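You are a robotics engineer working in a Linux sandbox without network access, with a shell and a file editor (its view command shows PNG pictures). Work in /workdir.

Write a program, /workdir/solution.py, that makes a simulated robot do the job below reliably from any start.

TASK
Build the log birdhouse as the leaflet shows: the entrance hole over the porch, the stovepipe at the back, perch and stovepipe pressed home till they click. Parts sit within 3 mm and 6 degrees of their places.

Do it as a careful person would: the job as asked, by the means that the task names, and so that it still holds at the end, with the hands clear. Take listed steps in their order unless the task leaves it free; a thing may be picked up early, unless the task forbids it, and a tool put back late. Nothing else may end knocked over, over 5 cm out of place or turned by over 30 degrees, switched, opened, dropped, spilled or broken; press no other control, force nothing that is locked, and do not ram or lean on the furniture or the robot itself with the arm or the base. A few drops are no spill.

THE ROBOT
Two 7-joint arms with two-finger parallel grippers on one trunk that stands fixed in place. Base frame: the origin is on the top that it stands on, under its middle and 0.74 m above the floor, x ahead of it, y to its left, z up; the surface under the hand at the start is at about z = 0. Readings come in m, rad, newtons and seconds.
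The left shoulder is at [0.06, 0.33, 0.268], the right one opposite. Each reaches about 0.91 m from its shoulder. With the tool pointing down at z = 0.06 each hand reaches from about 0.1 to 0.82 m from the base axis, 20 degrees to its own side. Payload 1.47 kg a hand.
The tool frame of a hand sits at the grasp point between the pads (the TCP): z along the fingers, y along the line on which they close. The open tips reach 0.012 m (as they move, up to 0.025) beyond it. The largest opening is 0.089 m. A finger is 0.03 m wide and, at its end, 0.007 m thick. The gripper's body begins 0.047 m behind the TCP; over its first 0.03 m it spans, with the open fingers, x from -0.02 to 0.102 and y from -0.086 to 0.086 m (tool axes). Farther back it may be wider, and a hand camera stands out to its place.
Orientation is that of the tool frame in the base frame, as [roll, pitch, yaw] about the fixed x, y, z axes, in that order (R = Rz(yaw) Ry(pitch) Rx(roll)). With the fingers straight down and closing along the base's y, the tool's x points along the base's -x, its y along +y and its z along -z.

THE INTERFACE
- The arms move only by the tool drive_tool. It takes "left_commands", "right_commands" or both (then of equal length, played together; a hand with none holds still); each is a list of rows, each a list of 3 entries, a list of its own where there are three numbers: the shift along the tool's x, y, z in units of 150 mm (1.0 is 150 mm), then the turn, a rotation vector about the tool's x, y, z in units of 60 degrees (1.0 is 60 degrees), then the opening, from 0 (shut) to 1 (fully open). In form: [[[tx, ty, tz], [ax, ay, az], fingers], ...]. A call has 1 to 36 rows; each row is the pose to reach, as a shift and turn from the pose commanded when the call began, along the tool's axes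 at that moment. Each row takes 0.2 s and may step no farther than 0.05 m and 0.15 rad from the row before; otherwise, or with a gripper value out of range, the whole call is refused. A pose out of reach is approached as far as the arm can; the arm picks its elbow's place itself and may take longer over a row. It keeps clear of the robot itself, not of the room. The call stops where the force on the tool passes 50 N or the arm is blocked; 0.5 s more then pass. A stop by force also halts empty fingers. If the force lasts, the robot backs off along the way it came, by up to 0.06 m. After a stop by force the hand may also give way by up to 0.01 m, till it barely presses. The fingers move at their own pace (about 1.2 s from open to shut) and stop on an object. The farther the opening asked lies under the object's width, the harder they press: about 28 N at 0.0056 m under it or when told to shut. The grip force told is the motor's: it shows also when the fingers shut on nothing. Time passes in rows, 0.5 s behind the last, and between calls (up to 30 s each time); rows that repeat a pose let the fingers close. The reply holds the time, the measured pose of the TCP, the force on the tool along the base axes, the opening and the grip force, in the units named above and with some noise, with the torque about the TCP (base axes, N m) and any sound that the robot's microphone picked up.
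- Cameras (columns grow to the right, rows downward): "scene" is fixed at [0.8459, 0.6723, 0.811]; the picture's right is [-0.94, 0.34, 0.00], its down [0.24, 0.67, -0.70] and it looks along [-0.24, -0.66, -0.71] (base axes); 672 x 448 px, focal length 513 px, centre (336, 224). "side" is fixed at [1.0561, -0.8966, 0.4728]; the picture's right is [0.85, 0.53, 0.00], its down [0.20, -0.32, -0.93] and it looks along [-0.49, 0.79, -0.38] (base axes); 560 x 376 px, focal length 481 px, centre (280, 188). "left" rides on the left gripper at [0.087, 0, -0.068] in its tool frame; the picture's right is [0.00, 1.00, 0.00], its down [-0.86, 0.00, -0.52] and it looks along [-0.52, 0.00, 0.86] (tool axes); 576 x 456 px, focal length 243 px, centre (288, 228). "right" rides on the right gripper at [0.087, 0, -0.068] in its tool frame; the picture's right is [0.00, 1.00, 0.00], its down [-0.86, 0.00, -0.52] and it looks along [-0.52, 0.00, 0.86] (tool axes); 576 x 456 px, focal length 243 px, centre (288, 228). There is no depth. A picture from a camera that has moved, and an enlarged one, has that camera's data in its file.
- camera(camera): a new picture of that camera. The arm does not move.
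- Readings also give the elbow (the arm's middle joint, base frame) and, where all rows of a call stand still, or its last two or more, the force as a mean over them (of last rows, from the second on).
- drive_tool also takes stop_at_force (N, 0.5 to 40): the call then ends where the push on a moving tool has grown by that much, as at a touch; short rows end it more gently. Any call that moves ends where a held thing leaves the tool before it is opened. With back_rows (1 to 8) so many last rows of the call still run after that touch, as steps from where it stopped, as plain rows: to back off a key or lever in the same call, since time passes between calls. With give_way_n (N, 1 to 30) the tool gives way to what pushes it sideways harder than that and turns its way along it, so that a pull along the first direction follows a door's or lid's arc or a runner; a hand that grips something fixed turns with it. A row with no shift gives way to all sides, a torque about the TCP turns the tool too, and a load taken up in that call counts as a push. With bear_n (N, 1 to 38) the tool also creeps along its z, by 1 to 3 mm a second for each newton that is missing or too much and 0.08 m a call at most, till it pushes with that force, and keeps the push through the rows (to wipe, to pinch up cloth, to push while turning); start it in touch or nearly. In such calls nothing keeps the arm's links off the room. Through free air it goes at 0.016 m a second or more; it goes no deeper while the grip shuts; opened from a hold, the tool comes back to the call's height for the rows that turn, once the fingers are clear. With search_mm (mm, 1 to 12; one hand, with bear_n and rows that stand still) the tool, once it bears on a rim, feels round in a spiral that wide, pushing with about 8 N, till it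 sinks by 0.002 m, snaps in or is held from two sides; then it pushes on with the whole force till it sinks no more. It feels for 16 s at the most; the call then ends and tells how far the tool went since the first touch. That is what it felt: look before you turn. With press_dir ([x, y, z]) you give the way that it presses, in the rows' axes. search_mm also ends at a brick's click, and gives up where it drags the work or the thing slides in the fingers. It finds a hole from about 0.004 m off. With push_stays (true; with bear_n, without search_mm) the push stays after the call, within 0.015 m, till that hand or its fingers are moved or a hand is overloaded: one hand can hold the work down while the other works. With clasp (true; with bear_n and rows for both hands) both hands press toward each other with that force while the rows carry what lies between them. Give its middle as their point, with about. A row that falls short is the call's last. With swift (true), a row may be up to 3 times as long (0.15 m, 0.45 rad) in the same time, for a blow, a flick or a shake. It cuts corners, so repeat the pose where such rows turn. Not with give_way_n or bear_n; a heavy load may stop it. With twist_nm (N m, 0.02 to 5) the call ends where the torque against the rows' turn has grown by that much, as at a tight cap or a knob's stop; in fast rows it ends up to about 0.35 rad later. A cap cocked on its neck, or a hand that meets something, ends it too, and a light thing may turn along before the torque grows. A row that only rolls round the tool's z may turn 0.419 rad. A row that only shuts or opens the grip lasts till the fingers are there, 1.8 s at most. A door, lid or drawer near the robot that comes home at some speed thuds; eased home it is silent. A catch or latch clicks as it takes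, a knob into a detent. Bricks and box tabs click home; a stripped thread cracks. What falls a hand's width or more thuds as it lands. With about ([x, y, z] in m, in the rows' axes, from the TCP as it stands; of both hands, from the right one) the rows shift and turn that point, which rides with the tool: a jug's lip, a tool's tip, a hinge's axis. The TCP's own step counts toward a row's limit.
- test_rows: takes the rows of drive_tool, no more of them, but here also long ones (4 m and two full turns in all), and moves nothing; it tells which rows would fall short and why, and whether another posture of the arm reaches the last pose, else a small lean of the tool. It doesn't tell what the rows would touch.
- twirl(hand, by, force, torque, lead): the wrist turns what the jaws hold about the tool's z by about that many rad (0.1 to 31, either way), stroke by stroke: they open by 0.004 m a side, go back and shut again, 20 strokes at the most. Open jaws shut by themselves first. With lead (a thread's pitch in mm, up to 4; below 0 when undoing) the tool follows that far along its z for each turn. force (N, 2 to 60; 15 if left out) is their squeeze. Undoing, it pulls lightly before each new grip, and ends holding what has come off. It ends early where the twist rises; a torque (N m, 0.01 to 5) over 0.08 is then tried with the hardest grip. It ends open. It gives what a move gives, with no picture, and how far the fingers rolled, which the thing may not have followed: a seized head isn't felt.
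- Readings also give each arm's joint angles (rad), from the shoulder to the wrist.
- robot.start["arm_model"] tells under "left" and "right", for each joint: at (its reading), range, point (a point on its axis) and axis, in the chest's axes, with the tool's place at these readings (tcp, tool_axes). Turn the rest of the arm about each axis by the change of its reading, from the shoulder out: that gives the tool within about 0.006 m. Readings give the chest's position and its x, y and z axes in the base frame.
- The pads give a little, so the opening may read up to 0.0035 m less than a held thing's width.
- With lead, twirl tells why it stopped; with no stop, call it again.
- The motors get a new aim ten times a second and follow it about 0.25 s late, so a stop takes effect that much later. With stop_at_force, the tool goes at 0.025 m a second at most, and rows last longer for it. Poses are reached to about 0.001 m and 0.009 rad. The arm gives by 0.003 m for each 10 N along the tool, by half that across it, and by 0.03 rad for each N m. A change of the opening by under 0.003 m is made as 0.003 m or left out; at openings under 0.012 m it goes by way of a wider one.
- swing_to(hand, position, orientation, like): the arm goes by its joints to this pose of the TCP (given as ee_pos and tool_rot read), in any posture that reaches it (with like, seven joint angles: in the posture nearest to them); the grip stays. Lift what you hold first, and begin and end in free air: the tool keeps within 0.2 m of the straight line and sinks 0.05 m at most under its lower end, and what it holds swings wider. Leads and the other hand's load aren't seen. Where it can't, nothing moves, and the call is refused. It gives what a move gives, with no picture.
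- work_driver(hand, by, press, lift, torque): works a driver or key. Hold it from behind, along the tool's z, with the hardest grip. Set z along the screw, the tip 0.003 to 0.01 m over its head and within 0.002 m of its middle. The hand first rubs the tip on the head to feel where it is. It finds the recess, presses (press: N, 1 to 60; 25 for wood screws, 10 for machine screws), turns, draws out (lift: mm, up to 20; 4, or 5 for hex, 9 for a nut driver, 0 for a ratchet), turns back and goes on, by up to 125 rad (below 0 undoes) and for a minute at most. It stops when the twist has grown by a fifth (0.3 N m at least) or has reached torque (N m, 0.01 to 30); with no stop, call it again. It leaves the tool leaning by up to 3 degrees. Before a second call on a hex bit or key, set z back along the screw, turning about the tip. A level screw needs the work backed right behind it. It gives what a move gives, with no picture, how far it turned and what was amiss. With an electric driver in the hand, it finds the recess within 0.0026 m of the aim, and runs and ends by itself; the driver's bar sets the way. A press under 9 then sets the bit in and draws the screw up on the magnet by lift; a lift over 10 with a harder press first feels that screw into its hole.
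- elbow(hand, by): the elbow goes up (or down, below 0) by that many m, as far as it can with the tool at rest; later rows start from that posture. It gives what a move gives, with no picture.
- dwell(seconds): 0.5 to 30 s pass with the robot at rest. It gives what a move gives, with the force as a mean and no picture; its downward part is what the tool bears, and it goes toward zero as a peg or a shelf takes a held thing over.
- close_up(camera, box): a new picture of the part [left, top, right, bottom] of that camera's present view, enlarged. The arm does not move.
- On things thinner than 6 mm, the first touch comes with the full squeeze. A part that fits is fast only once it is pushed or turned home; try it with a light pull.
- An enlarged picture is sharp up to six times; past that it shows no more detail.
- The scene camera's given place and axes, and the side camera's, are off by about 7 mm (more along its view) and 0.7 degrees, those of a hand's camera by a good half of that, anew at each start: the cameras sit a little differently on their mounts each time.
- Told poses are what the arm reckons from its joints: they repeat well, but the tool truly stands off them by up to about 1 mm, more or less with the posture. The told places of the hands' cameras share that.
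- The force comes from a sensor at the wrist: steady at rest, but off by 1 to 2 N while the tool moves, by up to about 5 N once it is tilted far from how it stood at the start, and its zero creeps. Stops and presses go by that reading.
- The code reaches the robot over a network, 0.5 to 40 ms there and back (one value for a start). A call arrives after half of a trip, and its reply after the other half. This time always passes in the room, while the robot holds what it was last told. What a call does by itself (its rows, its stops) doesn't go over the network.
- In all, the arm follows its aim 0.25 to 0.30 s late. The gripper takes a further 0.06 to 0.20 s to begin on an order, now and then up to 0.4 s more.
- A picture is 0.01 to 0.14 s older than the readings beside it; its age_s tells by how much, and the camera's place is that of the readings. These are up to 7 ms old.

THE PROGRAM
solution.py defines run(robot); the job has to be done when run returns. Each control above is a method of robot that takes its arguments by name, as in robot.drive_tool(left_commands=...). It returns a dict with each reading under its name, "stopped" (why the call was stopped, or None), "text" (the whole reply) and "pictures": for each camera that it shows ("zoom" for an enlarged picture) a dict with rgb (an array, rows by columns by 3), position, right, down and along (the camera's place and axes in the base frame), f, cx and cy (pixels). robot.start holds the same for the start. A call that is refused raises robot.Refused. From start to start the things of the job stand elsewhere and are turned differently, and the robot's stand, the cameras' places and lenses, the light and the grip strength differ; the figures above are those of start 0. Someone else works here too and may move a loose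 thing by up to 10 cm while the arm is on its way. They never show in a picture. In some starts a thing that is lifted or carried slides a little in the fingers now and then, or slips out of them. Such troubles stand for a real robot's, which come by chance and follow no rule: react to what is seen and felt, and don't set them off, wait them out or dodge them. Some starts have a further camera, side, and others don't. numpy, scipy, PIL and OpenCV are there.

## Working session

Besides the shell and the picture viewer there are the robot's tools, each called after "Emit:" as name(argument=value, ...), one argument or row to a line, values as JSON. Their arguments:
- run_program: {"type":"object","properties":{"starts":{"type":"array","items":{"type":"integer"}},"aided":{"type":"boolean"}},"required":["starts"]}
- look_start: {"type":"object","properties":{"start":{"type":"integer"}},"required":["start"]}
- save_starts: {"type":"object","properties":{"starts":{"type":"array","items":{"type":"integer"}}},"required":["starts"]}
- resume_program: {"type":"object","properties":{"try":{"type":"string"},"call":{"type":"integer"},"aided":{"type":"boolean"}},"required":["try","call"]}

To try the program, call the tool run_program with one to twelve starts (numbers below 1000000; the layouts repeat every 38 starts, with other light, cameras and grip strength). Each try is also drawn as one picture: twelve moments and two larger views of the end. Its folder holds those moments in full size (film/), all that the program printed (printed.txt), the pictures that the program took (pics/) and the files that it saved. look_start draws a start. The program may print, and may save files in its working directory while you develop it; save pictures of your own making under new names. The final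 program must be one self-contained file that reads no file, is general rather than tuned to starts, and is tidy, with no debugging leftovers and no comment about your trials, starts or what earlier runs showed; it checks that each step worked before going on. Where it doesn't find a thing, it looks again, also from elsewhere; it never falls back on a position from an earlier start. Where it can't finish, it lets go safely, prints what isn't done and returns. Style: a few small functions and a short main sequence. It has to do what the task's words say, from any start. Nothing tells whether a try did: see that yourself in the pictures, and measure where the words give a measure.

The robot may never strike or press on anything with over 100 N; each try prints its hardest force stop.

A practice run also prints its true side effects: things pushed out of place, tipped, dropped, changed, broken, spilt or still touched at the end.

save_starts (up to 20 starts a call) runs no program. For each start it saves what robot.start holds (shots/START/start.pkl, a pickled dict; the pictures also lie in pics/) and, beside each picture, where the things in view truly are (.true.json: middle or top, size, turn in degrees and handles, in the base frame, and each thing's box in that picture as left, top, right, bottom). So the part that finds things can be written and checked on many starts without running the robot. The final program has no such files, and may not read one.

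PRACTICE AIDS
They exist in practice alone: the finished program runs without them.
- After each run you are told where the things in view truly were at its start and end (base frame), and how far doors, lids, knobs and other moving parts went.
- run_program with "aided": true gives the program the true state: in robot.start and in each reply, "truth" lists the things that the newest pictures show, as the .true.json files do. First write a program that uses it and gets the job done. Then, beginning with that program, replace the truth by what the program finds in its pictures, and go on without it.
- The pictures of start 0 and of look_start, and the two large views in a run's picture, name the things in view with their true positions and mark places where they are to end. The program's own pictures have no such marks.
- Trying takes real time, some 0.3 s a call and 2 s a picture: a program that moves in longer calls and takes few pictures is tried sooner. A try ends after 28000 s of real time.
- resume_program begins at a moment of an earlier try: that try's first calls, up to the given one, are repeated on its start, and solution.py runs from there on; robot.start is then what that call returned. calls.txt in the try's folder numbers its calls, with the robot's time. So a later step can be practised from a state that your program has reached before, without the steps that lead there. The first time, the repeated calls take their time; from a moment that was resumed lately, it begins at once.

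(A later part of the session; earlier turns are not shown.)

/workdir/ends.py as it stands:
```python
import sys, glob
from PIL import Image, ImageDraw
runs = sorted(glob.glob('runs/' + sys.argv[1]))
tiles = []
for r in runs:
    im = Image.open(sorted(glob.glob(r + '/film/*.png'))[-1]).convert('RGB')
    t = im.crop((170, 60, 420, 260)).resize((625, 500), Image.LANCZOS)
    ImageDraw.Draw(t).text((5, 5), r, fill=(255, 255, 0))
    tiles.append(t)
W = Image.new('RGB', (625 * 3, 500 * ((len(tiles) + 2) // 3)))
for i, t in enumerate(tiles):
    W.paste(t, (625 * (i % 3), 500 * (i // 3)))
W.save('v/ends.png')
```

Emit:
run_program(
  starts=[126,127,128,129,130,131],
)

```text
start 126: the program ran to its end; ended at 1035 s after 709 calls; force stops 0; side effects: none; picture: runs/067_start126/film.png
truly, at the start (base frame, m): split sill log middle [0.695, 0.144, 0.014], turned 86.0 degrees; split sill log middle [0.634, 0.05, 0.014], turned 90.0 degrees; notched log middle [0.681, -0.086, 0.02], turned 98.0 degrees; notched log middle [0.724, -0.316, 0.011], turned 90.0 degrees; notched log middle [0.616, -0.15, 0.02], turned 90.0 degrees; notched log middle [0.616, -0.32, 0.02], turned 90.0 degrees; notched log middle [0.562, -0.15, 0.02], turned 90.0 degrees; notched log middle [0.562, -0.32, 0.02], turned 90.0 degrees; notched log middle [0.508, -0.15, 0.02], turned 90.0 degrees; notched log middle [0.508, -0.32, 0.02], turned 90.0 degrees; notched log middle [0.454, -0.15, 0.02], turned 90.0 degrees; notched log middle [0.454, -0.32, 0.02], turned 90.0 degrees; notched log middle [0.4, -0.15, 0.02], turned 90.0 degrees; notched log middle [0.37, -0.301, 0.02], turned 40.0 degrees; entrance gable middle [0.55, 0.452, 0.049], turned -65.0 degrees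; plain gable middle [0.465, 0.245, 0.049], turned -180.0 degrees
truly, at the end (base frame, m): split sill log middle [0.465, 0.003, 0.026], turned 0.0 degrees; split sill log middle [0.465, 0.099, 0.026], turned 0.0 degrees; notched log middle [0.513, 0.05, 0.054], turned 90.0 degrees; notched log middle [0.465, 0.002, 0.086], turned 0.0 degrees; notched log middle [0.417, 0.05, 0.054], turned 90.0 degrees; notched log middle [0.465, 0.098, 0.086], turned 180.0 degrees; notched log middle [0.465, 0.002, 0.043], turned 0.0 degrees; notched log middle [0.417, 0.05, 0.075], turned -90.0 degrees; notched log middle [0.513, 0.05, 0.032], turned -91.0 degrees; notched log middle [0.513, 0.049, 0.075], turned -90.0 degrees; notched log middle [0.465, 0.099, 0.043], turned 0.0 degrees; notched log middle [0.464, 0.002, 0.065], turned 180.0 degrees; notched log middle [0.417, 0.051, 0.032], turned 90.0 degrees; notched log middle [0.465, 0.099, 0.065], turned 0.0 degrees; entrance gable middle [0.513, 0.05, 0.126], turned 90.0 degrees; plain gable middle [0.416, 0.05, 0.126], turned 90.0 degrees
sill: the right arm was stopped (stopped (right hand): the held thing left the tool; the commanded pose is now the measured one)
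sill: the sill is not where it was
sill: the sill is not where it was
sill: the sill is not where it was
sill: the sill is not where it was

start 127: the program ran to its end; ended at 2138 s after 1291 calls; force stops 0; side effects: none; picture: runs/067_start127/film.png
truly, at the start (base frame, m): split sill log middle [0.686, -0.05, 0.014], turned 90.0 degrees; split sill log middle [0.634, -0.05, 0.014], turned 90.0 degrees; notched log middle [0.67, -0.25, 0.02], turned 90.0 degrees; notched log middle [0.67, -0.42, 0.02], turned 90.0 degrees; notched log middle [0.616, -0.25, 0.02], turned 90.0 degrees; notched log middle [0.616, -0.42, 0.02], turned 90.0 degrees; notched log middle [0.562, -0.25, 0.02], turned 90.0 degrees; notched log middle [0.562, -0.42, 0.02], turned 90.0 degrees; notched log middle [0.508, -0.25, 0.02], turned 90.0 degrees; notched log middle [0.508, -0.42, 0.02], turned 90.0 degrees; notched log middle [0.454, -0.25, 0.02], turned 90.0 degrees; notched log middle [0.454, -0.42, 0.02], turned 90.0 degrees; notched log middle [0.375, -0.255, 0.02], turned -83.0 degrees; notched log middle [0.4, -0.458, 0.02], turned 81.0 degrees; entrance gable middle [0.465, 0.085, 0.049], turned -180.0 degrees; plain gable middle [0.465, 0.145, 0.049], turned -180.0 degrees
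truly, at the end (base frame, m): split sill log middle [0.466, -0.002, 0.026], turned -1.0 degrees; split sill log middle [0.466, -0.098, 0.026], turned -1.0 degrees; notched log middle [0.514, -0.051, 0.054], turned 89.0 degrees; notched log middle [0.466, -0.002, 0.086], turned 179.0 degrees; notched log middle [0.513, -0.051, 0.032], turned -91.0 degrees; notched log middle [0.513, -0.051, 0.075], turned -91.0 degrees; notched log middle [0.465, -0.097, 0.086], turned 179.0 degrees; notched log middle [0.466, -0.098, 0.065], turned 179.0 degrees; notched log middle [0.466, -0.002, 0.043], turned -1.0 degrees; notched log middle [0.467, -0.002, 0.065], turned 179.0 degrees; notched log middle [0.418, -0.049, 0.032], turned 89.0 degrees; notched log middle [0.418, -0.05, 0.054], turned -91.0 degrees; notched log middle [0.465, -0.098, 0.043], turned 179.0 degrees; notched log middle [0.418, -0.05, 0.075], turned -91.0 degrees; entrance gable middle [0.515, -0.051, 0.127], turned 89.0 degrees; plain gable middle [0.418, -0.05, 0.126], turned 90.0 degrees
log: the log has slipped too far in the fingers
log: the right arm was stopped (stopped (right hand): the held thing left the tool; the commanded pose is now the measured one)
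log: the right arm was stopped (stopped in row 5 (right hand): the held thing left the tool; the commanded pose is now the measured one)
log: the log is not where it was
log: the right arm was stopped (stopped (right hand): the held thing left the tool; the commanded pose is now the measured one)
log: the log is not where it was
stovepipe: the stovepipe did not click
stovepipe: the stovepipe is not in its place
stovepipe: the fingers cannot get at the stovepipe
stovepipe: the fingers cannot get at the stovepipe
stovepipe: the stovepipe did not click
stovepipe: the stovepipe is not in its place
stovepipe: the stovepipe is not in its place
stovepipe: the stovepipe did not click
stovepipe: the stovepipe is not in its place
stovepipe: the stovepipe did not click
stovepipe: the stovepipe is not in its place
stovepipe: the stovepipe did not click
stovepipe: the stovepipe did not click
stovepipe: the stovepipe did not click
stovepipe: the stovepipe did not click
Stopped: the stovepipe could not be put in. Not put in: stovepipe.

start 128: the program ran to its end; ended at 2257 s after 1361 calls; force stops 0; side effects: bh log1a on the floor; picture: runs/067_start128/film.png
truly, at the start (base frame, m): split sill log middle [0.686, -0.05, 0.014], turned 90.0 degrees; split sill log middle [0.624, -0.07, 0.014], turned 93.0 degrees; notched log middle [0.67, -0.25, 0.02], turned 90.0 degrees; notched log middle [0.672, -0.467, 0.02], turned -85.0 degrees; notched log middle [0.616, -0.25, 0.02], turned 90.0 degrees; notched log middle [0.616, -0.42, 0.02], turned 90.0 degrees; notched log middle [0.562, -0.25, 0.02], turned 90.0 degrees; notched log middle [0.562, -0.42, 0.02], turned 90.0 degrees; notched log middle [0.508, -0.25, 0.02], turned 90.0 degrees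; notched log middle [0.508, -0.42, 0.02], turned 90.0 degrees; notched log middle [0.454, -0.25, 0.02], turned 90.0 degrees; notched log middle [0.454, -0.42, 0.02], turned 90.0 degrees; notched log middle [0.337, -0.281, 0.011], turned -86.0 degrees; notched log middle [0.4, -0.42, 0.02], turned 90.0 degrees; entrance gable middle [0.586, 0.144, 0.049], turned 102.0 degrees; plain gable middle [0.465, 0.145, 0.049], turned -180.0 degrees
truly, at the end (base frame, m): split sill log middle [0.465, -0.098, 0.026], turned -180.0 degrees; split sill log middle [0.465, -0.002, 0.026], turned -180.0 degrees; notched log middle [0.864, -0.246, -0.725], turned 93.0 degrees; notched log middle [0.465, -0.002, 0.087], turned 0.0 degrees; notched log middle [0.466, -0.098, 0.043], turned 180.0 degrees; notched log middle [0.417, -0.05, 0.076], turned -90.0 degrees; notched log middle [0.465, -0.002, 0.043], turned 0.0 degrees; notched log middle [0.514, -0.05, 0.076], turned -90.0 degrees; notched log middle [0.513, -0.05, 0.032], turned -90.0 degrees; notched log middle [0.465, -0.098, 0.065], turned -180.0 degrees; notched log middle [0.418, -0.051, 0.032], turned 90.0 degrees; notched log middle [0.465, -0.002, 0.065], turned -180.0 degrees; notched log middle [0.514, -0.049, 0.054], turned -90.0 degrees; notched log middle [0.417, -0.05, 0.054], turned -90.0 degrees; entrance gable middle [0.586, 0.144, 0.049], turned 101.0 degrees; plain gable middle [0.465, 0.145, 0.049], turned 180.0 degrees
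log: the right arm was stopped (stopped in row 3 (right hand): the held thing left the tool; the commanded pose is now the measured one)
log: the log was not found
log: the log was not found
log: the log was not found
log: the log was not found
log: the log was not found
log: the log was not found
log: the log was not found
log: the log was not found
Stopped: the log could not be put in. Not put in: log, entrance gable, plain gable, roof, stovepipe.

start 129: the program ran to its end; ended at 886 s after 624 calls; force stops 0; side effects: none; picture: runs/067_start129/film.png
truly, at the start (base frame, m): split sill log middle [0.686, 0.0, 0.014], turned 90.0 degrees; split sill log middle [0.634, 0.0, 0.014], turned 90.0 degrees; notched log middle [0.67, -0.2, 0.02], turned 90.0 degrees; notched log middle [0.67, -0.37, 0.02], turned 90.0 degrees; notched log middle [0.616, -0.2, 0.02], turned 90.0 degrees; notched log middle [0.617, -0.397, 0.02], turned 80.0 degrees; notched log middle [0.562, -0.2, 0.02], turned 90.0 degrees; notched log middle [0.562, -0.37, 0.02], turned 90.0 degrees; notched log middle [0.508, -0.2, 0.02], turned 90.0 degrees; notched log middle [0.508, -0.37, 0.02], turned 90.0 degrees; notched log middle [0.454, -0.2, 0.02], turned 90.0 degrees; notched log middle [0.454, -0.37, 0.02], turned 90.0 degrees; notched log middle [0.349, -0.111, 0.011], turned -90.0 degrees; notched log middle [0.4, -0.37, 0.02], turned 90.0 degrees; entrance gable middle [0.465, 0.135, 0.049], turned 180.0 degrees; plain gable middle [0.465, 0.195, 0.049], turned 180.0 degrees
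truly, at the end (base frame, m): split sill log middle [0.465, 0.047, 0.026], turned 180.0 degrees; split sill log middle [0.465, -0.049, 0.026], turned 0.0 degrees; notched log middle [0.417, -0.001, 0.054], turned 90.0 degrees; notched log middle [0.465, 0.048, 0.086], turned -180.0 degrees; notched log middle [0.513, -0.001, 0.054], turned 90.0 degrees; notched log middle [0.465, -0.049, 0.086], turned -180.0 degrees; notched log middle [0.465, -0.049, 0.043], turned 0.0 degrees; notched log middle [0.513, -0.001, 0.075], turned -90.0 degrees; notched log middle [0.514, -0.001, 0.032], turned -90.0 degrees; notched log middle [0.465, -0.049, 0.065], turned 180.0 degrees; notched log middle [0.418, -0.001, 0.032], turned 90.0 degrees; notched log middle [0.465, 0.047, 0.065], turned 180.0 degrees; notched log middle [0.465, 0.048, 0.043], turned 0.0 degrees; notched log middle [0.417, 0.0, 0.075], turned -90.0 degrees; entrance gable middle [0.513, 0.0, 0.126], turned 90.0 degrees; plain gable middle [0.416, 0.0, 0.126], turned 90.0 degrees
log: the log is not where it was

start 130: the program ran to its end; ended at 898 s after 615 calls; force stops 0; side effects: none; picture: runs/067_start130/film.png
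truly, at the start (base frame, m): split sill log middle [0.686, 0.05, 0.014], turned 90.0 degrees; split sill log middle [0.634, 0.05, 0.014], turned 90.0 degrees; notched log middle [0.738, -0.139, 0.011], turned 93.0 degrees; notched log middle [0.69, -0.348, 0.02], turned 67.0 degrees; notched log middle [0.633, -0.13, 0.02], turned -73.0 degrees; notched log middle [0.616, -0.32, 0.02], turned 90.0 degrees; notched log middle [0.562, -0.15, 0.02], turned 90.0 degrees; notched log middle [0.557, -0.36, 0.02], turned -80.0 degrees; notched log middle [0.508, -0.15, 0.02], turned 90.0 degrees; notched log middle [0.508, -0.32, 0.02], turned 90.0 degrees; notched log middle [0.454, -0.15, 0.02], turned 90.0 degrees; notched log middle [0.454, -0.32, 0.02], turned 90.0 degrees; notched log middle [0.337, -0.196, 0.011], turned -91.0 degrees; notched log middle [0.365, -0.361, 0.02], turned -63.0 degrees; entrance gable middle [0.418, 0.211, 0.049], turned 24.0 degrees; plain gable middle [0.57, 0.252, 0.049], turned 26.0 degrees
truly, at the end (base frame, m): split sill log middle [0.465, 0.099, 0.026], turned 0.0 degrees; split sill log middle [0.465, 0.002, 0.026], turned 0.0 degrees; notched log middle [0.464, 0.003, 0.086], turned -180.0 degrees; notched log middle [0.465, 0.099, 0.086], turned 0.0 degrees; notched log middle [0.465, 0.004, 0.043], turned 0.0 degrees; notched log middle [0.466, 0.002, 0.065], turned -180.0 degrees; notched log middle [0.465, 0.099, 0.043], turned 0.0 degrees; notched log middle [0.513, 0.05, 0.075], turned 90.0 degrees; notched log middle [0.513, 0.051, 0.032], turned -90.0 degrees; notched log middle [0.464, 0.099, 0.065], turned -180.0 degrees; notched log middle [0.417, 0.051, 0.032], turned 90.0 degrees; notched log middle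 [0.417, 0.051, 0.054], turned -90.0 degrees; notched log middle [0.513, 0.052, 0.054], turned 90.0 degrees; notched log middle [0.417, 0.051, 0.075], turned 90.0 degrees; entrance gable middle [0.513, 0.051, 0.126], turned -90.0 degrees; plain gable middle [0.416, 0.051, 0.126], turned -90.0 degrees
log: the log is not where it was

start 131: the program ran to its end; ended at 864 s after 610 calls; force stops 0; side effects: none; picture: runs/067_start131/film.png
truly, at the start (base frame, m): split sill log middle [0.686, -0.05, 0.014], turned 90.0 degrees; split sill log middle [0.634, -0.05, 0.014], turned 90.0 degrees; notched log middle [0.687, -0.211, 0.02], turned -69.0 degrees; notched log middle [0.67, -0.42, 0.02], turned 90.0 degrees; notched log middle [0.616, -0.25, 0.02], turned 90.0 degrees; notched log middle [0.616, -0.42, 0.02], turned 90.0 degrees; notched log middle [0.562, -0.25, 0.02], turned 90.0 degrees; notched log middle [0.562, -0.42, 0.02], turned 90.0 degrees; notched log middle [0.508, -0.25, 0.02], turned 90.0 degrees; notched log middle [0.508, -0.42, 0.02], turned 90.0 degrees; notched log middle [0.454, -0.25, 0.02], turned 90.0 degrees; notched log middle [0.448, -0.427, 0.02], turned 88.0 degrees; notched log middle [0.4, -0.25, 0.02], turned 90.0 degrees; notched log middle [0.4, -0.42, 0.02], turned 90.0 degrees; entrance gable middle [0.586, 0.148, 0.049], turned -85.0 degrees; plain gable middle [0.393, 0.118, 0.049], turned 105.0 degrees
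truly, at the end (base frame, m): split sill log middle [0.465, -0.002, 0.026], turned 0.0 degrees; split sill log middle [0.465, -0.098, 0.026], turned 0.0 degrees; notched log middle [0.417, -0.051, 0.054], turned 90.0 degrees; notched log middle [0.465, -0.098, 0.086], turned 180.0 degrees; notched log middle [0.513, -0.051, 0.054], turned -90.0 degrees; notched log middle [0.464, -0.002, 0.086], turned 180.0 degrees; notched log middle [0.465, -0.098, 0.043], turned 0.0 degrees; notched log middle [0.513, -0.051, 0.075], turned -90.0 degrees; notched log middle [0.513, -0.051, 0.032], turned -90.0 degrees; notched log middle [0.465, -0.002, 0.065], turned -180.0 degrees; notched log middle [0.466, -0.003, 0.043], turned 0.0 degrees; notched log middle [0.418, -0.051, 0.075], turned -90.0 degrees; notched log middle [0.417, -0.051, 0.032], turned 90.0 degrees; notched log middle [0.465, -0.099, 0.065], turned -180.0 degrees; entrance gable middle [0.513, -0.051, 0.126], turned -90.0 degrees; plain gable middle [0.416, -0.051, 0.126], turned 90.0 degrees
```

```bash
cd /workdir && python3 ends.py '067*' && ls src && wc -l src/*.py && cat runs/067_start127/printed.txt && ls runs/067_start127 | head && ls runs/067_start127/pics | wc -l
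```

```text
a_geom.py
b_view.py
b_zsearch.py
b_zzfind.py
c_arm.py
d_plan.py
e_bench.py
f_build.py
  237 src/a_geom.py
  191 src/b_view.py
  109 src/b_zsearch.py
  101 src/b_zzfind.py
  203 src/c_arm.py
  199 src/d_plan.py
  263 src/e_bench.py
  494 src/f_build.py
 1797 total
log: the log has slipped too far in the fingers
log: the right arm was stopped (stopped (right hand): the held thing left the tool; the commanded pose is now the measured one)
log: the right arm was stopped (stopped in row 5 (right hand): the held thing left the tool; the commanded pose is now the measured one)
log: the log is not where it was
log: the right arm was stopped (stopped (right hand): the held thing left the tool; the commanded pose is now the measured one)
log: the log is not where it was
stovepipe: the stovepipe did not click
stovepipe: the stovepipe is not in its place
stovepipe: the fingers cannot get at the stovepipe
stovepipe: the fingers cannot get at the stovepipe
stovepipe: the stovepipe did not click
stovepipe: the stovepipe is not in its place
stovepipe: the stovepipe is not in its place
stovepipe: the stovepipe did not click
stovepipe: the stovepipe is not in its place
stovepipe: the stovepipe did not click
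stovepipe: the stovepipe is not in its place
stovepipe: the stovepipe did not click
stovepipe: the stovepipe did not click
stovepipe: the stovepipe did not click
stovepipe: the stovepipe did not click
Stopped: the stovepipe could not be put in. Not put in: stovepipe.
calls.txt
film
film.png
pics
printed.txt
solution.py
564
```

View /workdir/runs/067_start127/film.png

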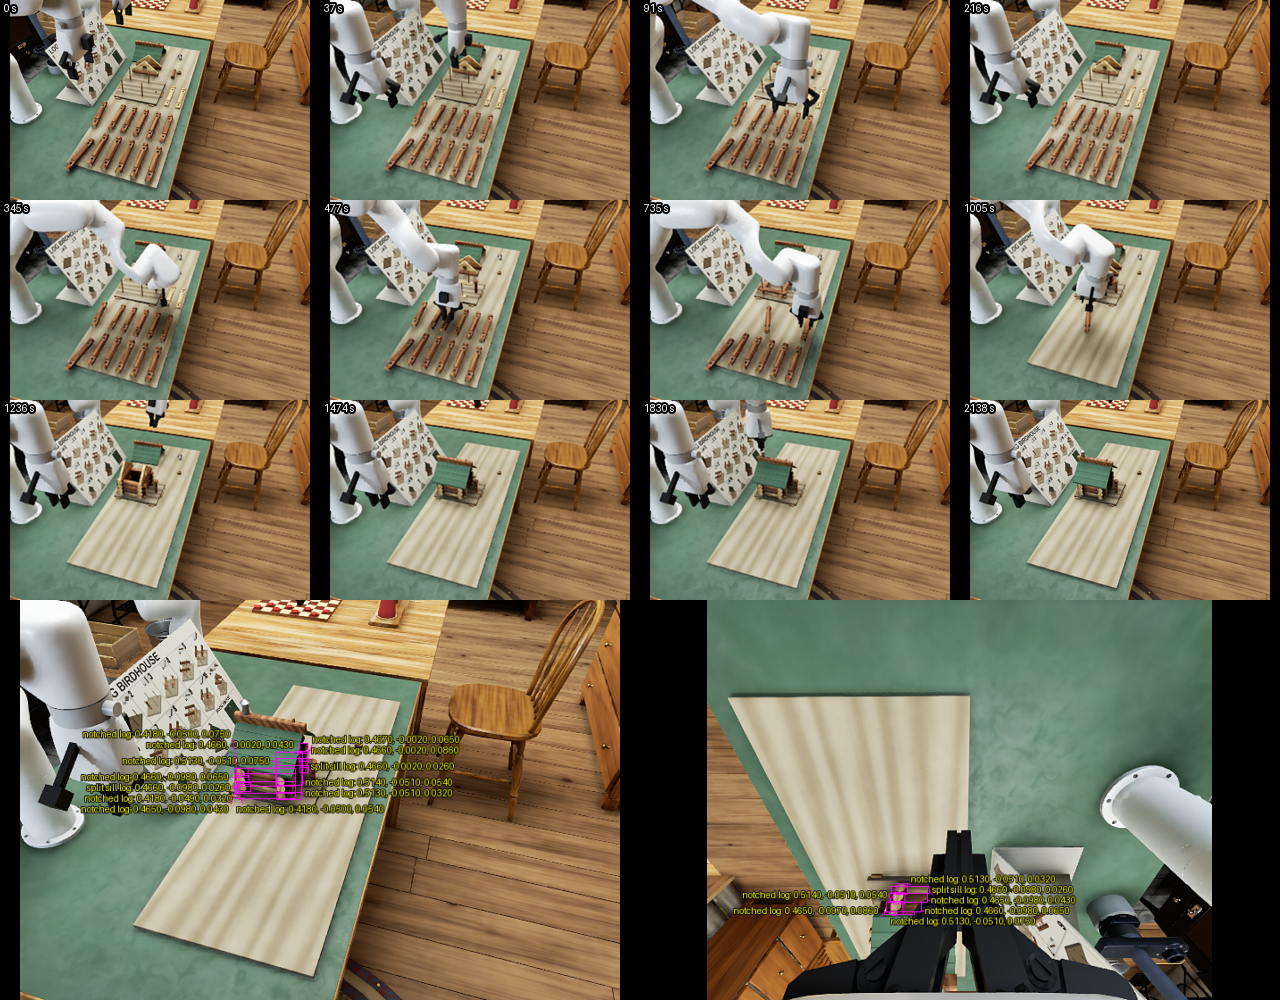

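View /workdir/runs/067_start128/film.png

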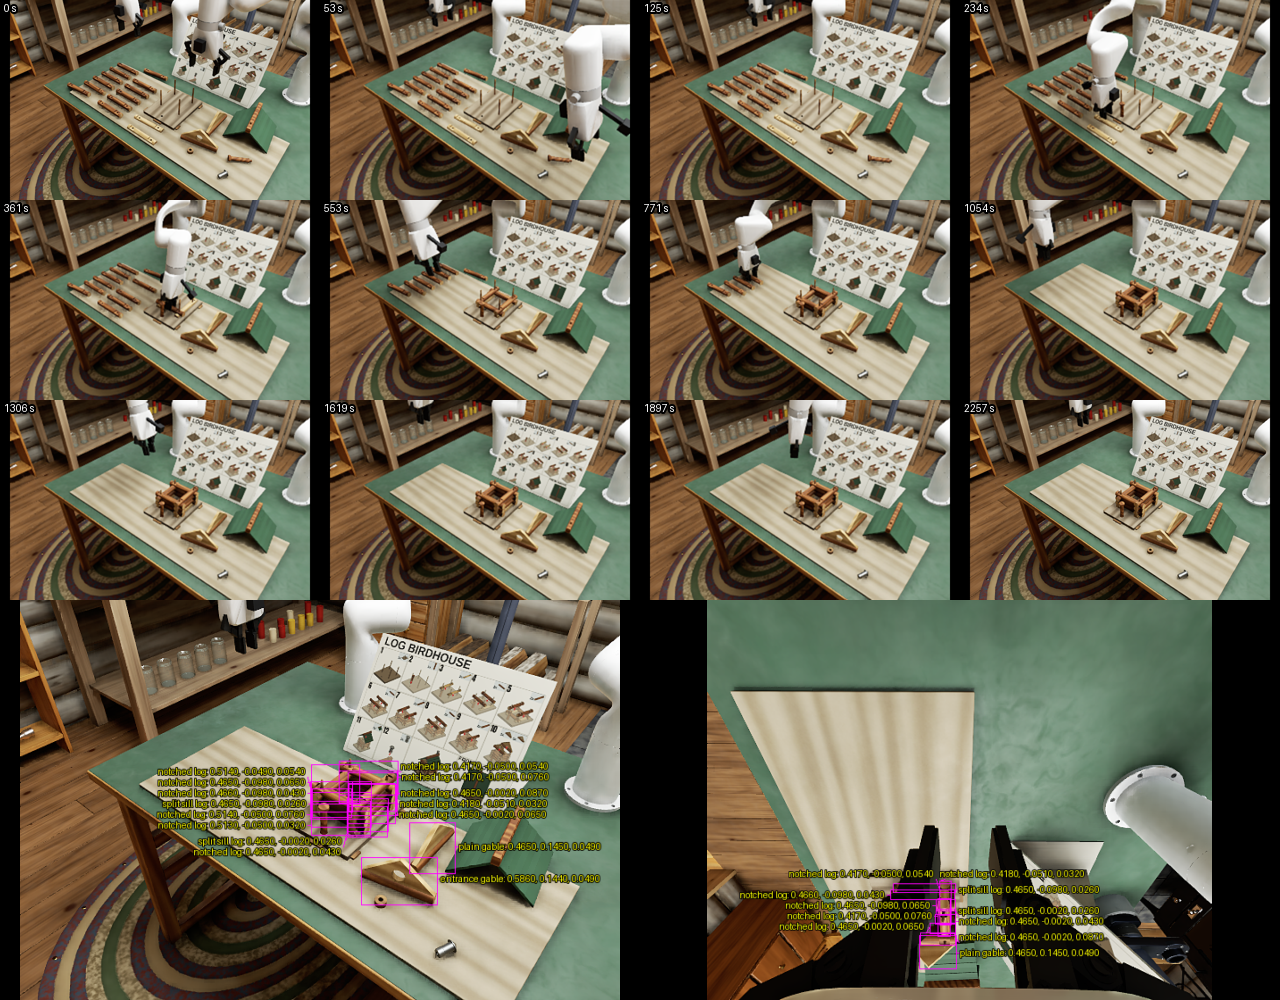

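```bash
cd /workdir && cat src/a_geom.py src/c_arm.py
```

```text
"""Builds the log birdhouse with two arms, guided by the cameras on their hands.

Lengths are in mm and angles in degrees (joint angles in rad); poses are 4 x 4 matrices.
"""
import functools
import itertools
import re
from collections import Counter

import cv2
import numpy as np
from numpy.linalg import inv, norm
from scipy.ndimage import maximum_filter1d
from scipy.optimize import linprog
from scipy.spatial import ConvexHull
from scipy.spatial.transform import Rotation


class Trouble(Exception):
    """A step did not go as it should have."""


# ---------------------------------------------------------------- poses

def frame(position=(0, 0, 0), rotation=np.eye(3)):
    pose = np.eye(4)
    pose[:3, :3], pose[:3, 3] = rotation, position
    return pose


def shift(x=0, y=0, z=0):
    return frame((x, y, z))


def twist(six):
    """The pose made of three shifts and a rotation vector."""
    return frame(six[:3], Rotation.from_rotvec(six[3:], degrees=True).as_matrix())


def untwist(pose):
    return np.r_[pose[:3, 3], Rotation.from_matrix(pose[:3, :3]).as_rotvec(degrees=True)]


def turn(axis, angle):
    return twist(np.eye(6)[3 + 'xyz'.index(axis)] * angle)


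def carry(pose, points):
    """The points in the outer frame; the pose may be a stack of poses."""
    return points @ np.swapaxes(pose[..., :3, :3], -1, -2) + pose[..., None, :3, 3]


def heading(pose):
    return np.degrees(np.arctan2(pose[1, 0], pose[0, 0]))


def apart(first, second):
    """Distance and angle between two poses."""
    step = untwist(inv(first) @ second)
    return norm(step[:3]), norm(step[3:])


def between(stops, count):
    """The poses on straight lines through the stops, in so many steps from each to the next."""
    return np.array([start @ twist(untwist(inv(start) @ end) * k / count)
                     for start, end in zip(stops, stops[1:]) for k in range(count)] + [stops[-1]])


def ramp(value, low, high):
    return np.clip((value - low) / (high - low), 0, 1)


def both(*sizes):
    return (0,) + tuple(size * sign for size in sizes for sign in (1, -1))


DOWN = turn('x', 180)


# ---------------------------------------------------------------- shapes
# A shape is a list of convex solids, each given by its corners and its colour.

CIRCLE = np.linspace(0, 2 * np.pi, 36, endpoint=False)


def lathe(*profile):
    """A solid round the x axis, from pairs of x and radius."""
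    return np.array([(x, r * np.cos(a), r * np.sin(a)) for x, r in profile for a in CIRCLE])


def post(x, y, *profile):
    """A solid round an upright axis, from pairs of z and radius."""
    return lathe(*profile)[:, [1, 2, 0]] + (x, y, 0)


def box(xs, ys, zs):
    return np.array(list(itertools.product(xs, ys, zs)), float)


def bar(xs, section):
    """A solid along x, from the y and z of its section's corners."""
    return np.array([(x, y, z) for x in xs for y, z in section], float)


def billet(xs, low, high):
    """A length of round log, sawn flat at two heights."""
    z = np.clip(11 * np.sin(CIRCLE), low, high)
    return bar(xs, np.c_[np.sign(np.cos(CIRCLE)) * np.sqrt(121 - z * z), z])


def notched(colour, low, mouths):
    floor = max(low, -5.25)
    return ([(billet((-70, 70), floor, 5.25), colour)]
            + [(billet(xs, low, 10.5), colour) for xs in ((-70, -59.7), (-36.3, 36.3), (59.7, 70))]
            + [(post(x, 0, (z, 3.7)), 'hole') for x in (-PIN, PIN) for z in mouths])


def fingertip(gap):
    """How far the fingertips reach beyond the TCP."""
    return np.sqrt(55 ** 2 - (gap / 2 - 9) ** 2) - 30.1


def pads(gap):
    tip = fingertip(gap)
    arc = [(11 + 4 * np.sin(a), tip - 4 + 4 * np.cos(a)) for a in CIRCLE[:10:3]] + [(15, tip - 39)]
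    return [(np.array([(s * x, side * y, z) for x, z in arc for s in (-1, 1) for y in (gap / 2, gap / 2 + 6.5)]),
             'black') for side in (-1, 1)]


def hand(gap):
    tip, y = fingertip(gap), gap / 2
    knuckle = (52 + 0.41 * gap, -36 - 0.35 * gap)
    finger = [bar((-11, 11), [(y + 2, tip - 10), (y + 13, tip - 10), (y + 32, tip - 58), (y + 2, tip - 58)]),
              bar((-15, 15), [(y + 1, tip - 39), (y + 17, tip - 39), (27, -60), (12, -60)]),
              bar((-8, 8), [(y + 20, tip - 50), knuckle, (50, -85), (y + 20, -60)])]
    body = [np.r_[box((-20, 28), (-50, 50), [-47]), box((-38, 38), (-48, 48), [-150])],
            box((-45, 45), (-45, 45), (-290, -150)), box((-57, -30), (-20, 20), (-122, -84)),
            np.r_[box((76, 106), (-12, 12), (-96, -64)), box([38], (-6, 6), (-126, -112))]]
    return pads(gap) + [(solid, 'black') for solid in finger + [f * (1, -1, 1) for f in finger] + body]


PIN, PORCH, PEG, RIDGE = 48, 100, -55, 89
BACK = 40
SHAPES = {
    'base': [(post(PORCH, 0, (0, 4.1)), 'hole')]
            + [(post(x, y, (0, 2.7), (78, 2.7), (81, 1.8)), 'bark') for x in (-PIN, PIN) for y in (-PIN, PIN)],
    'leaflet': [(bar((0, -1.5), [(-210, 0), (210, 0), (-210, 297), (210, 297)]) @ turn('y', 28)[:3, :3], 'paper')],
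    'sill': notched('pale', 0, (5.25, -0.01)),
    'log': notched('bark', -10.5, (5.25,)),
    'gable': [(billet((-70, 70), -10.5, 9.8), 'bark'),
              (bar((-5.05, 5.05), [(-70, 9.6), (0, 67.2), (70, 9.6)])[:, [1, 0, 2]], 'plank'),
              (box((-0.05, 0.05), (-3.5, 3.5), (67.1, 67.2)), 'tip')],
    'roof': [(bar((-78, 78), [(s * 83.2, 3.4), (s * 79.8, -0.7), (0, 69.6), (0, 76.5)]), 'green') for s in (-1, 1)]
            + [(bar((-81.8, 81.8), [(s * y, z) for s in (-1, 1) for y, z in ((8, 68.5), (8, 86), (5, RIDGE))]), 'bark'),
               (post(PEG, 0, (RIDGE, 3.2), (RIDGE + 8, 2.6)), 'tip')],
    'perch': [(lathe((-9.7, 3), (-7.3, 4), (0, 4)), 'bark'), (lathe((0, 7.9), (6, 7.1)), 'bark'),
              (lathe((0, 7.1), (62, 7.1)), 'bark'), (lathe((61.5, 7.5), (65, 11), (69.3, 11), (70.8, 8.7)), 'bark')],
    'stovepipe': [(lathe((0, 8), (9, 8)), 'steel'), (lathe((9, 7.5), (27.6, 7.5)), 'steel'),
                  (lathe((27.6, 11.6), (28.7, 11.6), (36.2, 0.4)), 'steel')],
}
BOARD, FRONT = -11, 239.5
JIG = ([box((-99.5, FRONT), (-450, 450), [BOARD]), box((-83, 133), (-88, 88), [0]), post(170.5, 189, (0, 11))]
       + [post(x, y, (81, 5)) for x in (-PIN, PIN) for y in (-PIN, PIN)])
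# The other ways in which a part may lie, reckoned from how it stands.
ROLLED = {'log': [turn('x', angle) for angle in (30, 60, 90, -60, -30)], 'sill': [shift(z=10.5) @ turn('x', 180)],
          'gable': [turn('z', yaw) @ turn('x', angle) for yaw in (0, 180) for angle in (20, 40, 60, 80, 95)],
          'stovepipe': [turn('y', 7.4) @ shift(z=20.7) @ turn('y', 52.4)]}


def skin(solids, spacing):
    """Points spread over the surfaces of convex solids."""
    points = []
    for corners in solids:
        for a, b, c in corners[ConvexHull(corners).simplices]:
            a, b, c = min((a, b, c), (b, c, a), (c, a, b), key=lambda ends: norm(ends[1] - ends[2]))
            u, v = np.meshgrid(*(np.linspace(0, 1, int(norm(side) / spacing) + 2) for side in (b - a, c - b)))
            points.append(a + u.reshape(-1, 1) * (b - a + v.reshape(-1, 1) * (c - b)))
    points = np.concatenate(points)
    return points[np.unique(np.rint(points / (0.8 * spacing)), axis=0, return_index=True)[1]].astype(np.float32)


@functools.cache
def part_skin(kind, spacing):
    return skin([corners for corners, colour in SHAPES[kind] if colour != 'hole'], spacing)


@functools.cache
def hand_skin(shut, opening):
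    """The room that a hand needs to open and to draw back."""
    swept = [np.r_[a, b, b - (0, 0, BACK)] for (a, _), (b, _) in zip(hand(shut), hand(opening))]
    tips = [np.r_[a, b] for (a, _), (b, _) in zip(pads(shut), pads(opening))]
    return np.concatenate(tips + [skin(swept[:4] + swept[5:6], 4), skin(swept[4:5] + swept[6:], 9)]).astype(np.float32)


class Part:
    def __init__(self, kind, pose):
        self.kind, self.pose, self.shape = kind, pose, SHAPES[kind]
        self.placed = False

    @property
    def overturned(self):
        return self.kind in ('sill', 'gable') and self.pose[2, 2] < 0.5


# ---------------------------------------------------------------- maps of heights

CORNER, CELLS = np.array([60, -760]), (860, 1520)


def cells_of(points):
    return tuple(np.clip(points[..., k] - (CORNER[k] - 0.5), 0, CELLS[k] - 1).astype(np.int32) for k in (0, 1))


def widen(grid, radius):
    return cv2.dilate(grid, cv2.getStructuringElement(cv2.MORPH_ELLIPSE * (radius < 10), (2 * radius + 1,) * 2))


def relief(parts):
    """A map, in cells of 1 mm, of how high the parts reach."""
    grid = np.zeros(CELLS, np.float32)
    for points in (carry(part.pose, part_skin(part.kind, 1.5)) for part in parts):
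        np.maximum.at(grid, cells_of(points), points[:, 2].astype(np.float32))
    return grid


def ground(base):
    grid = np.zeros(CELLS, np.float32)
    for corners in (carry(base.pose, corners) for corners in JIG):
        rim = cv2.convexHull(np.rint(corners[:, :2] - CORNER)[:, ::-1].astype(np.int32))
        cv2.fillConvexPoly(grid, rim, corners[:, 2].mean())
    return grid


def buried(kind, pose, heap):
    """Whether a part in this pose would cut through the things on a map."""
    core = carry(pose, part_skin(kind, 2.5) * (1, 0.1, 1))
    return (heap[cells_of(core)] > core[:, 2] + 5).mean() > 0.03


# ---------------------------------------------------------------- the arms

class Arm:
    def __init__(self, robot, name):
        self.robot, self.name, self.side = robot, name, 1 if name == 'left' else -1
        model, chest = robot.start['arm_model'][name], np.multiply(robot.start['chest position'], 1000)
        self.rest, self.axes = np.array(model['at']), np.array(model['axis'])
        self.axes /= norm(self.axes, axis=1)[:, None]
        self.pivots = np.multiply(model['point'], 1000) + chest
        self.rest_tool = frame(np.multiply(model['tcp'], 1000) + chest, np.transpose(model['tool_axes']))
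        self.limits = np.transpose(model['range'])
        self.lens, self.offset, self.board_colour = LENS, np.zeros(3), None
        self.leaflet_top = np.array([(140, -275, 262), (140, 275, 262)])
        self.parking = shift(380, self.side * 440, 270) @ turn('z', self.side * 90) @ DOWN
        self.clicked, self.skew = False, np.zeros(3)
        self.read(robot.start)
        self.aim, self.opening = self.tool, self.gap

    def shift_by(self, offset):
        """Corrects where the arm reckons that it is."""
        self.offset, self.aim, self.tool = self.offset + offset, shift(*offset) @ self.aim, shift(*offset) @ self.tool

    def read(self, reply):
        def reading(key):
            return np.array(reply[f'{self.name}_{key}'])
        rotation = Rotation.from_euler('xyz', reading('tool_rot')).as_matrix()
        self.tool = frame(reading('ee_pos') * 1000 + self.offset + self.skew, rotation)
        self.joints, self.gap, self.force = reading('joint angles'), reading('finger_gap') * 1000, reading('force')
        self.reply, self.clicked = reply, self.clicked or 'snap' in str(reply.get('heard'))
        for force in re.findall(r'leant on something, up to (\d+) N', reply['text']):
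            print(f'The {self.name} arm touched something with {force} N and will keep farther from the leaflet.')
            self.leaflet_top = self.leaflet_top + (0, 0, int(force) / 10)

    def chain(self, joints):
        """For rows of joint angles: the tool's pose, and the place and direction of each joint's axis."""
        pose, pivots, axes = np.tile(np.eye(4), (len(joints), 1, 1)), [], []
        for angles, pivot, axis in zip((joints - self.rest).T, self.pivots, self.axes):
            pivots.append(carry(pose, pivot[None])[:, 0])
            axes.append(pose[:, :3, :3] @ axis)
            step = np.tile(np.eye(4), (len(joints), 1, 1))
            step[:, :3, :3] = Rotation.from_rotvec(angles[:, None] * axis).as_matrix()
            step[:, :3, 3] = pivot - step[:, :3, :3] @ pivot
            pose = pose @ step
        return pose @ self.rest_tool, np.stack(pivots, 1), np.stack(axes, 1)

    def solve(self, poses, joints):
        """Joint angles for the poses, found from these on with the upper arm's roll kept, and whether they serve."""
        for _ in range(14):
            tool, pivots, axes = self.chain(joints)
            error = np.c_[(poses[:, :3, 3] - tool[:, :3, 3]) / 300,
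                          Rotation.from_matrix(poses[:, :3, :3] @ tool[:, :3, :3].transpose(0, 2, 1)).as_rotvec()]
            rates = np.concatenate([np.cross(axes, tool[:, None, :3, 3] - pivots) / 300, axes], 2)
            rates[:, 2] = 0
            step = np.linalg.solve(rates @ rates.transpose(0, 2, 1) + 0.002 * np.eye(7), rates @ error[..., None])
            joints = joints + step[..., 0].clip(-0.5, 0.5)
        return joints, norm(error, axis=1) < 0.01

    def postures(self, poses):
        """Elbow-up joint angles for each pose, and how strained they are (infinitely, where it is out of reach).

        To the arm's own side, the upper arm rolls so that the shoulder's housing stays turned away from the leaflet.
        """
        wrist = carry(poses, np.array([[0, 0, -247]]))[:, 0] - self.pivots[1]
        inward = -self.side * np.arctan2(wrist[:, 1], wrist[:, 0])
        joints = np.tile([0, 0.2, 0, 1.7, 0, 1.25, 0], (len(poses), 1))
        joints[:, 2] = np.clip(inward - 0.5, -0.9, 0)
        joints[:, 0] = inward - joints[:, 2]
        left_over = poses[:, :3, :3].transpose(0, 2, 1) @ self.chain(joints)[0][:, :3, :3]
        joints[:, 6] = -np.arctan2(left_over[:, 1, 0] - left_over[:, 0, 1], left_over[:, 0, 0] + left_over[:, 1, 1])
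        joints[:, 6] *= np.sign(self.axes[6] @ self.rest_tool[:3, 2])
        joints, fine = self.solve(poses, joints)
        joints[:, 6] = (joints[:, 6] + np.pi) % (2 * np.pi) - np.pi
        _, pivots, axes = self.chain(joints)
        room, height = self.room(axes), pivots[:, 4, 2]
        fine &= ((joints > self.limits[0] + 0.15) & (joints < self.limits[1] - 0.15)).all(1) & (room > 0.97)
        fine &= (joints[:, 3] > 0.65) & (joints[:, 5] > 0.3) & (np.abs(joints[:, 4]) < 2.2)
        fine &= (self.side * poses[:, 1, 3] > -170) & (height > 150)
        strain = (ramp(joints[:, 1], 0.7, 1.2) + ramp(joints[:, 5], 0.7, 0.3) + 0.1 * np.abs(joints[:, 6])
                  + ramp(height, 200, 150) + np.interp(joints[:, 3], (0.65, 0.8, 0.9, 1), (10, 3, 0.7, 0))
                  + np.interp(room, (0.97, 1.05, 1.12, 1.3), (24, 10, 1, 0)))
        return joints, np.where(fine, strain, np.inf)

    def room(self, axes):
        """How far the leaflet's top edge is from the upper arm, in units of the arm's own half thickness."""
        edge = np.linspace(*self.leaflet_top, 40) - self.pivots[1]
        upward = axes[:, 2] * np.sign(axes[:, 2, 2:])
        beside, along, below = (axis @ edge.T for axis in (axes[:, 1], upward, np.cross(axes[:, 1], upward)))
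        return np.cbrt(np.abs(beside / np.interp(along, (100, 230), (135, 60))) ** 3
                       + (np.hypot(below, along.clip(None, 0)) / np.interp(along, (60, 85), (68, 76))) ** 3).min(1)

    def drive(self, poses, opening=None, **options):
        """Plays the poses as rows. Returns whether the robot stopped before their end."""
        self.opening = self.opening if opening is None else opening
        fingers = float(np.clip((self.opening - 0.5) / 88.5, 0, 1))
        for first in range(0, len(poses), 20):
            steps = [untwist(inv(self.aim) @ pose) for pose in poses[first:first + 20]]
            rows = [[(step[:3] / 150).tolist(), (step[3:] / 60).tolist(), fingers] for step in steps]
            self.read(self.robot.drive_tool(**{self.name + '_commands': rows}, **options))
            self.aim = poses[first:first + 20][-1]
            if self.reply['stopped'] or 'out of reach' in self.reply['text']:
                self.aim = self.tool
                return True
        return False

    def rows(self, goal, step=45):
        """Poses on the straight line to the goal."""
        distance, angle = apart(self.aim, goal)
        return list(between([self.aim, goal], int(max(distance / step, angle / 7.5)) + 1)[1:])

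    def move(self, poses, opening=None, rest=0):
        """Goes through free air, then rests for some rows."""
        if self.drive(poses + poses[-1:] * rest, opening):
            raise Trouble(f'the {self.name} arm was stopped ({self.reply["stopped"] or "out of reach"})')

    def slide(self, goal, opening=None, rest=0):
        self.move(self.rows(goal), opening, rest)

    def feel(self, goal, force=5, step=15):
        """Goes toward the goal till it touches something. Returns how far short of the goal that was."""
        stopped = self.drive(self.rows(goal, step), stop_at_force=force)
        if 'left the tool' in str(self.reply['stopped']):
            raise Trouble('the part slipped out of the fingers')
        return stopped * norm(goal[:3, 3] - self.tool[:3, 3])

    def press(self, force):
        """Bears down on what the hand touches, giving way sideways so that the push stays straight."""
        self.drive([self.aim] * 5, bear_n=force, press_dir=(-self.aim[2, :3]).tolist(), give_way_n=1)
        self.aim = self.tool

    def jiggle(self, middle, radius, force):
        """Bears down while circling round a pose."""
        circle = [shift(radius * np.cos(angle), radius * np.sin(angle)) @ middle for angle in CIRCLE[::3]]
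        self.drive(circle + [middle] * 2, bear_n=force, press_dir=(-self.aim[2, :3]).tolist())
        self.aim = shift(z=self.tool[2, 3] - self.aim[2, 3]) @ self.aim

    def grip(self, opening):
        self.drive([self.aim], opening)

    def route(self, goal, points, skyline, stride):
        """Poses by which to swing to the goal, lifted so that the points clear the skyline, and their joint angles.

        A swing may also go straight from stop to stop, so that way has to be clear too and not to stretch the elbow.
        """
        end = self.postures(goal[None])[0][0]
        fewest = int(max(norm(goal[:2, 3] - self.aim[:2, 3]) / 330, np.abs(end - self.joints)[:6].max() / 1.5)) + 1
        joints = np.linspace(self.joints, end, 16 * fewest + 1)
        poses, steps = self.chain(joints)[0], np.arange(len(joints))
        poses[0], poses[-1] = self.aim, goal
        stops = poses[::stride]
        swept = carry(np.stack([poses, between(stops, stride)]), points)
        lacking = (skyline[cells_of(swept)] - swept[..., 2]).max((0, 2))
        needed = np.interp(steps, steps[::stride], stops[:, 2, 3]) + lacking
        stops[:, 2, 3] = np.maximum(stops[:, 2, 3], maximum_filter1d(needed, 2 * stride + 1)[::stride])
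        joints, reached = self.solve(between(stops, stride), joints)
        least = np.clip(np.interp(steps, steps[::stride], joints[::stride, 3]) - 0.1, 0.5, 1)
        return (stops, joints[::stride]) if reached[1:].all() and (joints[1:, 3] > least[1:]).all() else None

    def swing(self, goal, like):
        """Goes to the goal by the joints, into a posture like the given one. Returns whether there was a way."""
        try:
            self.read(self.robot.swing_to(hand=self.name, like=like.tolist(),
                                          position=((goal[:3, 3] - self.offset - self.skew) / 1000).tolist(),
                                          orientation=Rotation.from_matrix(goal[:3, :3]).as_euler('xyz').tolist()))
        except self.robot.Refused:
            return False
        self.aim = self.tool if self.reply['stopped'] else goal
        if self.reply['stopped']:
            raise Trouble(f'the {self.name} arm was stopped ({self.reply["stopped"]})')
        return True

    def cross(self, goal, points, skyline):
        """Swings over the skyline to the goal or to right above it, in shorter swings where long ones won't do."""
        for stride in (16, 8, 4, 2):
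            route = self.route(goal, points, skyline, stride)
            if route:
                stops, joints = route
                if stops[0, 2, 3] > self.aim[2, 3] + 1:
                    self.slide(stops[0])
                if all(self.swing(stop, like) for stop, like in zip(stops[1:], joints[1:])):
                    return
        raise Trouble(f'the {self.name} arm cannot reach that far')

    def picture(self):
        view = View(self.robot.camera(camera=self.name)['pictures'][self.name], self)
        self.skew = self.skew + view.tool[:3, 3] - self.tool[:3, 3]
        self.aim = self.tool = view.tool
        return view

    def close_up(self, view, points):
        """An enlarged picture of the part of the view that holds the points."""
        places = view.project(points)
        half = view.size * np.clip(((np.ptp(places, axis=0) + 30) / view.size).max(), 0.25, 1) / 2
        middle = np.clip((places.min(0) + places.max(0)) / 2, half, view.size - half)
        corners = np.r_[middle - half, middle + half].astype(int).tolist()
        return View(self.robot.close_up(camera=self.name, box=corners)['pictures']['zoom'], self)


def viewpoint(target, distance, azimuth, elevation):
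    """The tool's pose that puts its camera at this distance and bearing from the target."""
    sight = shift(*target) @ turn('z', azimuth) @ turn('y', 90 - elevation) @ DOWN
    return sight @ shift(z=-distance) @ turn('y', 22) @ shift(*-LENS[:3, 3])
```

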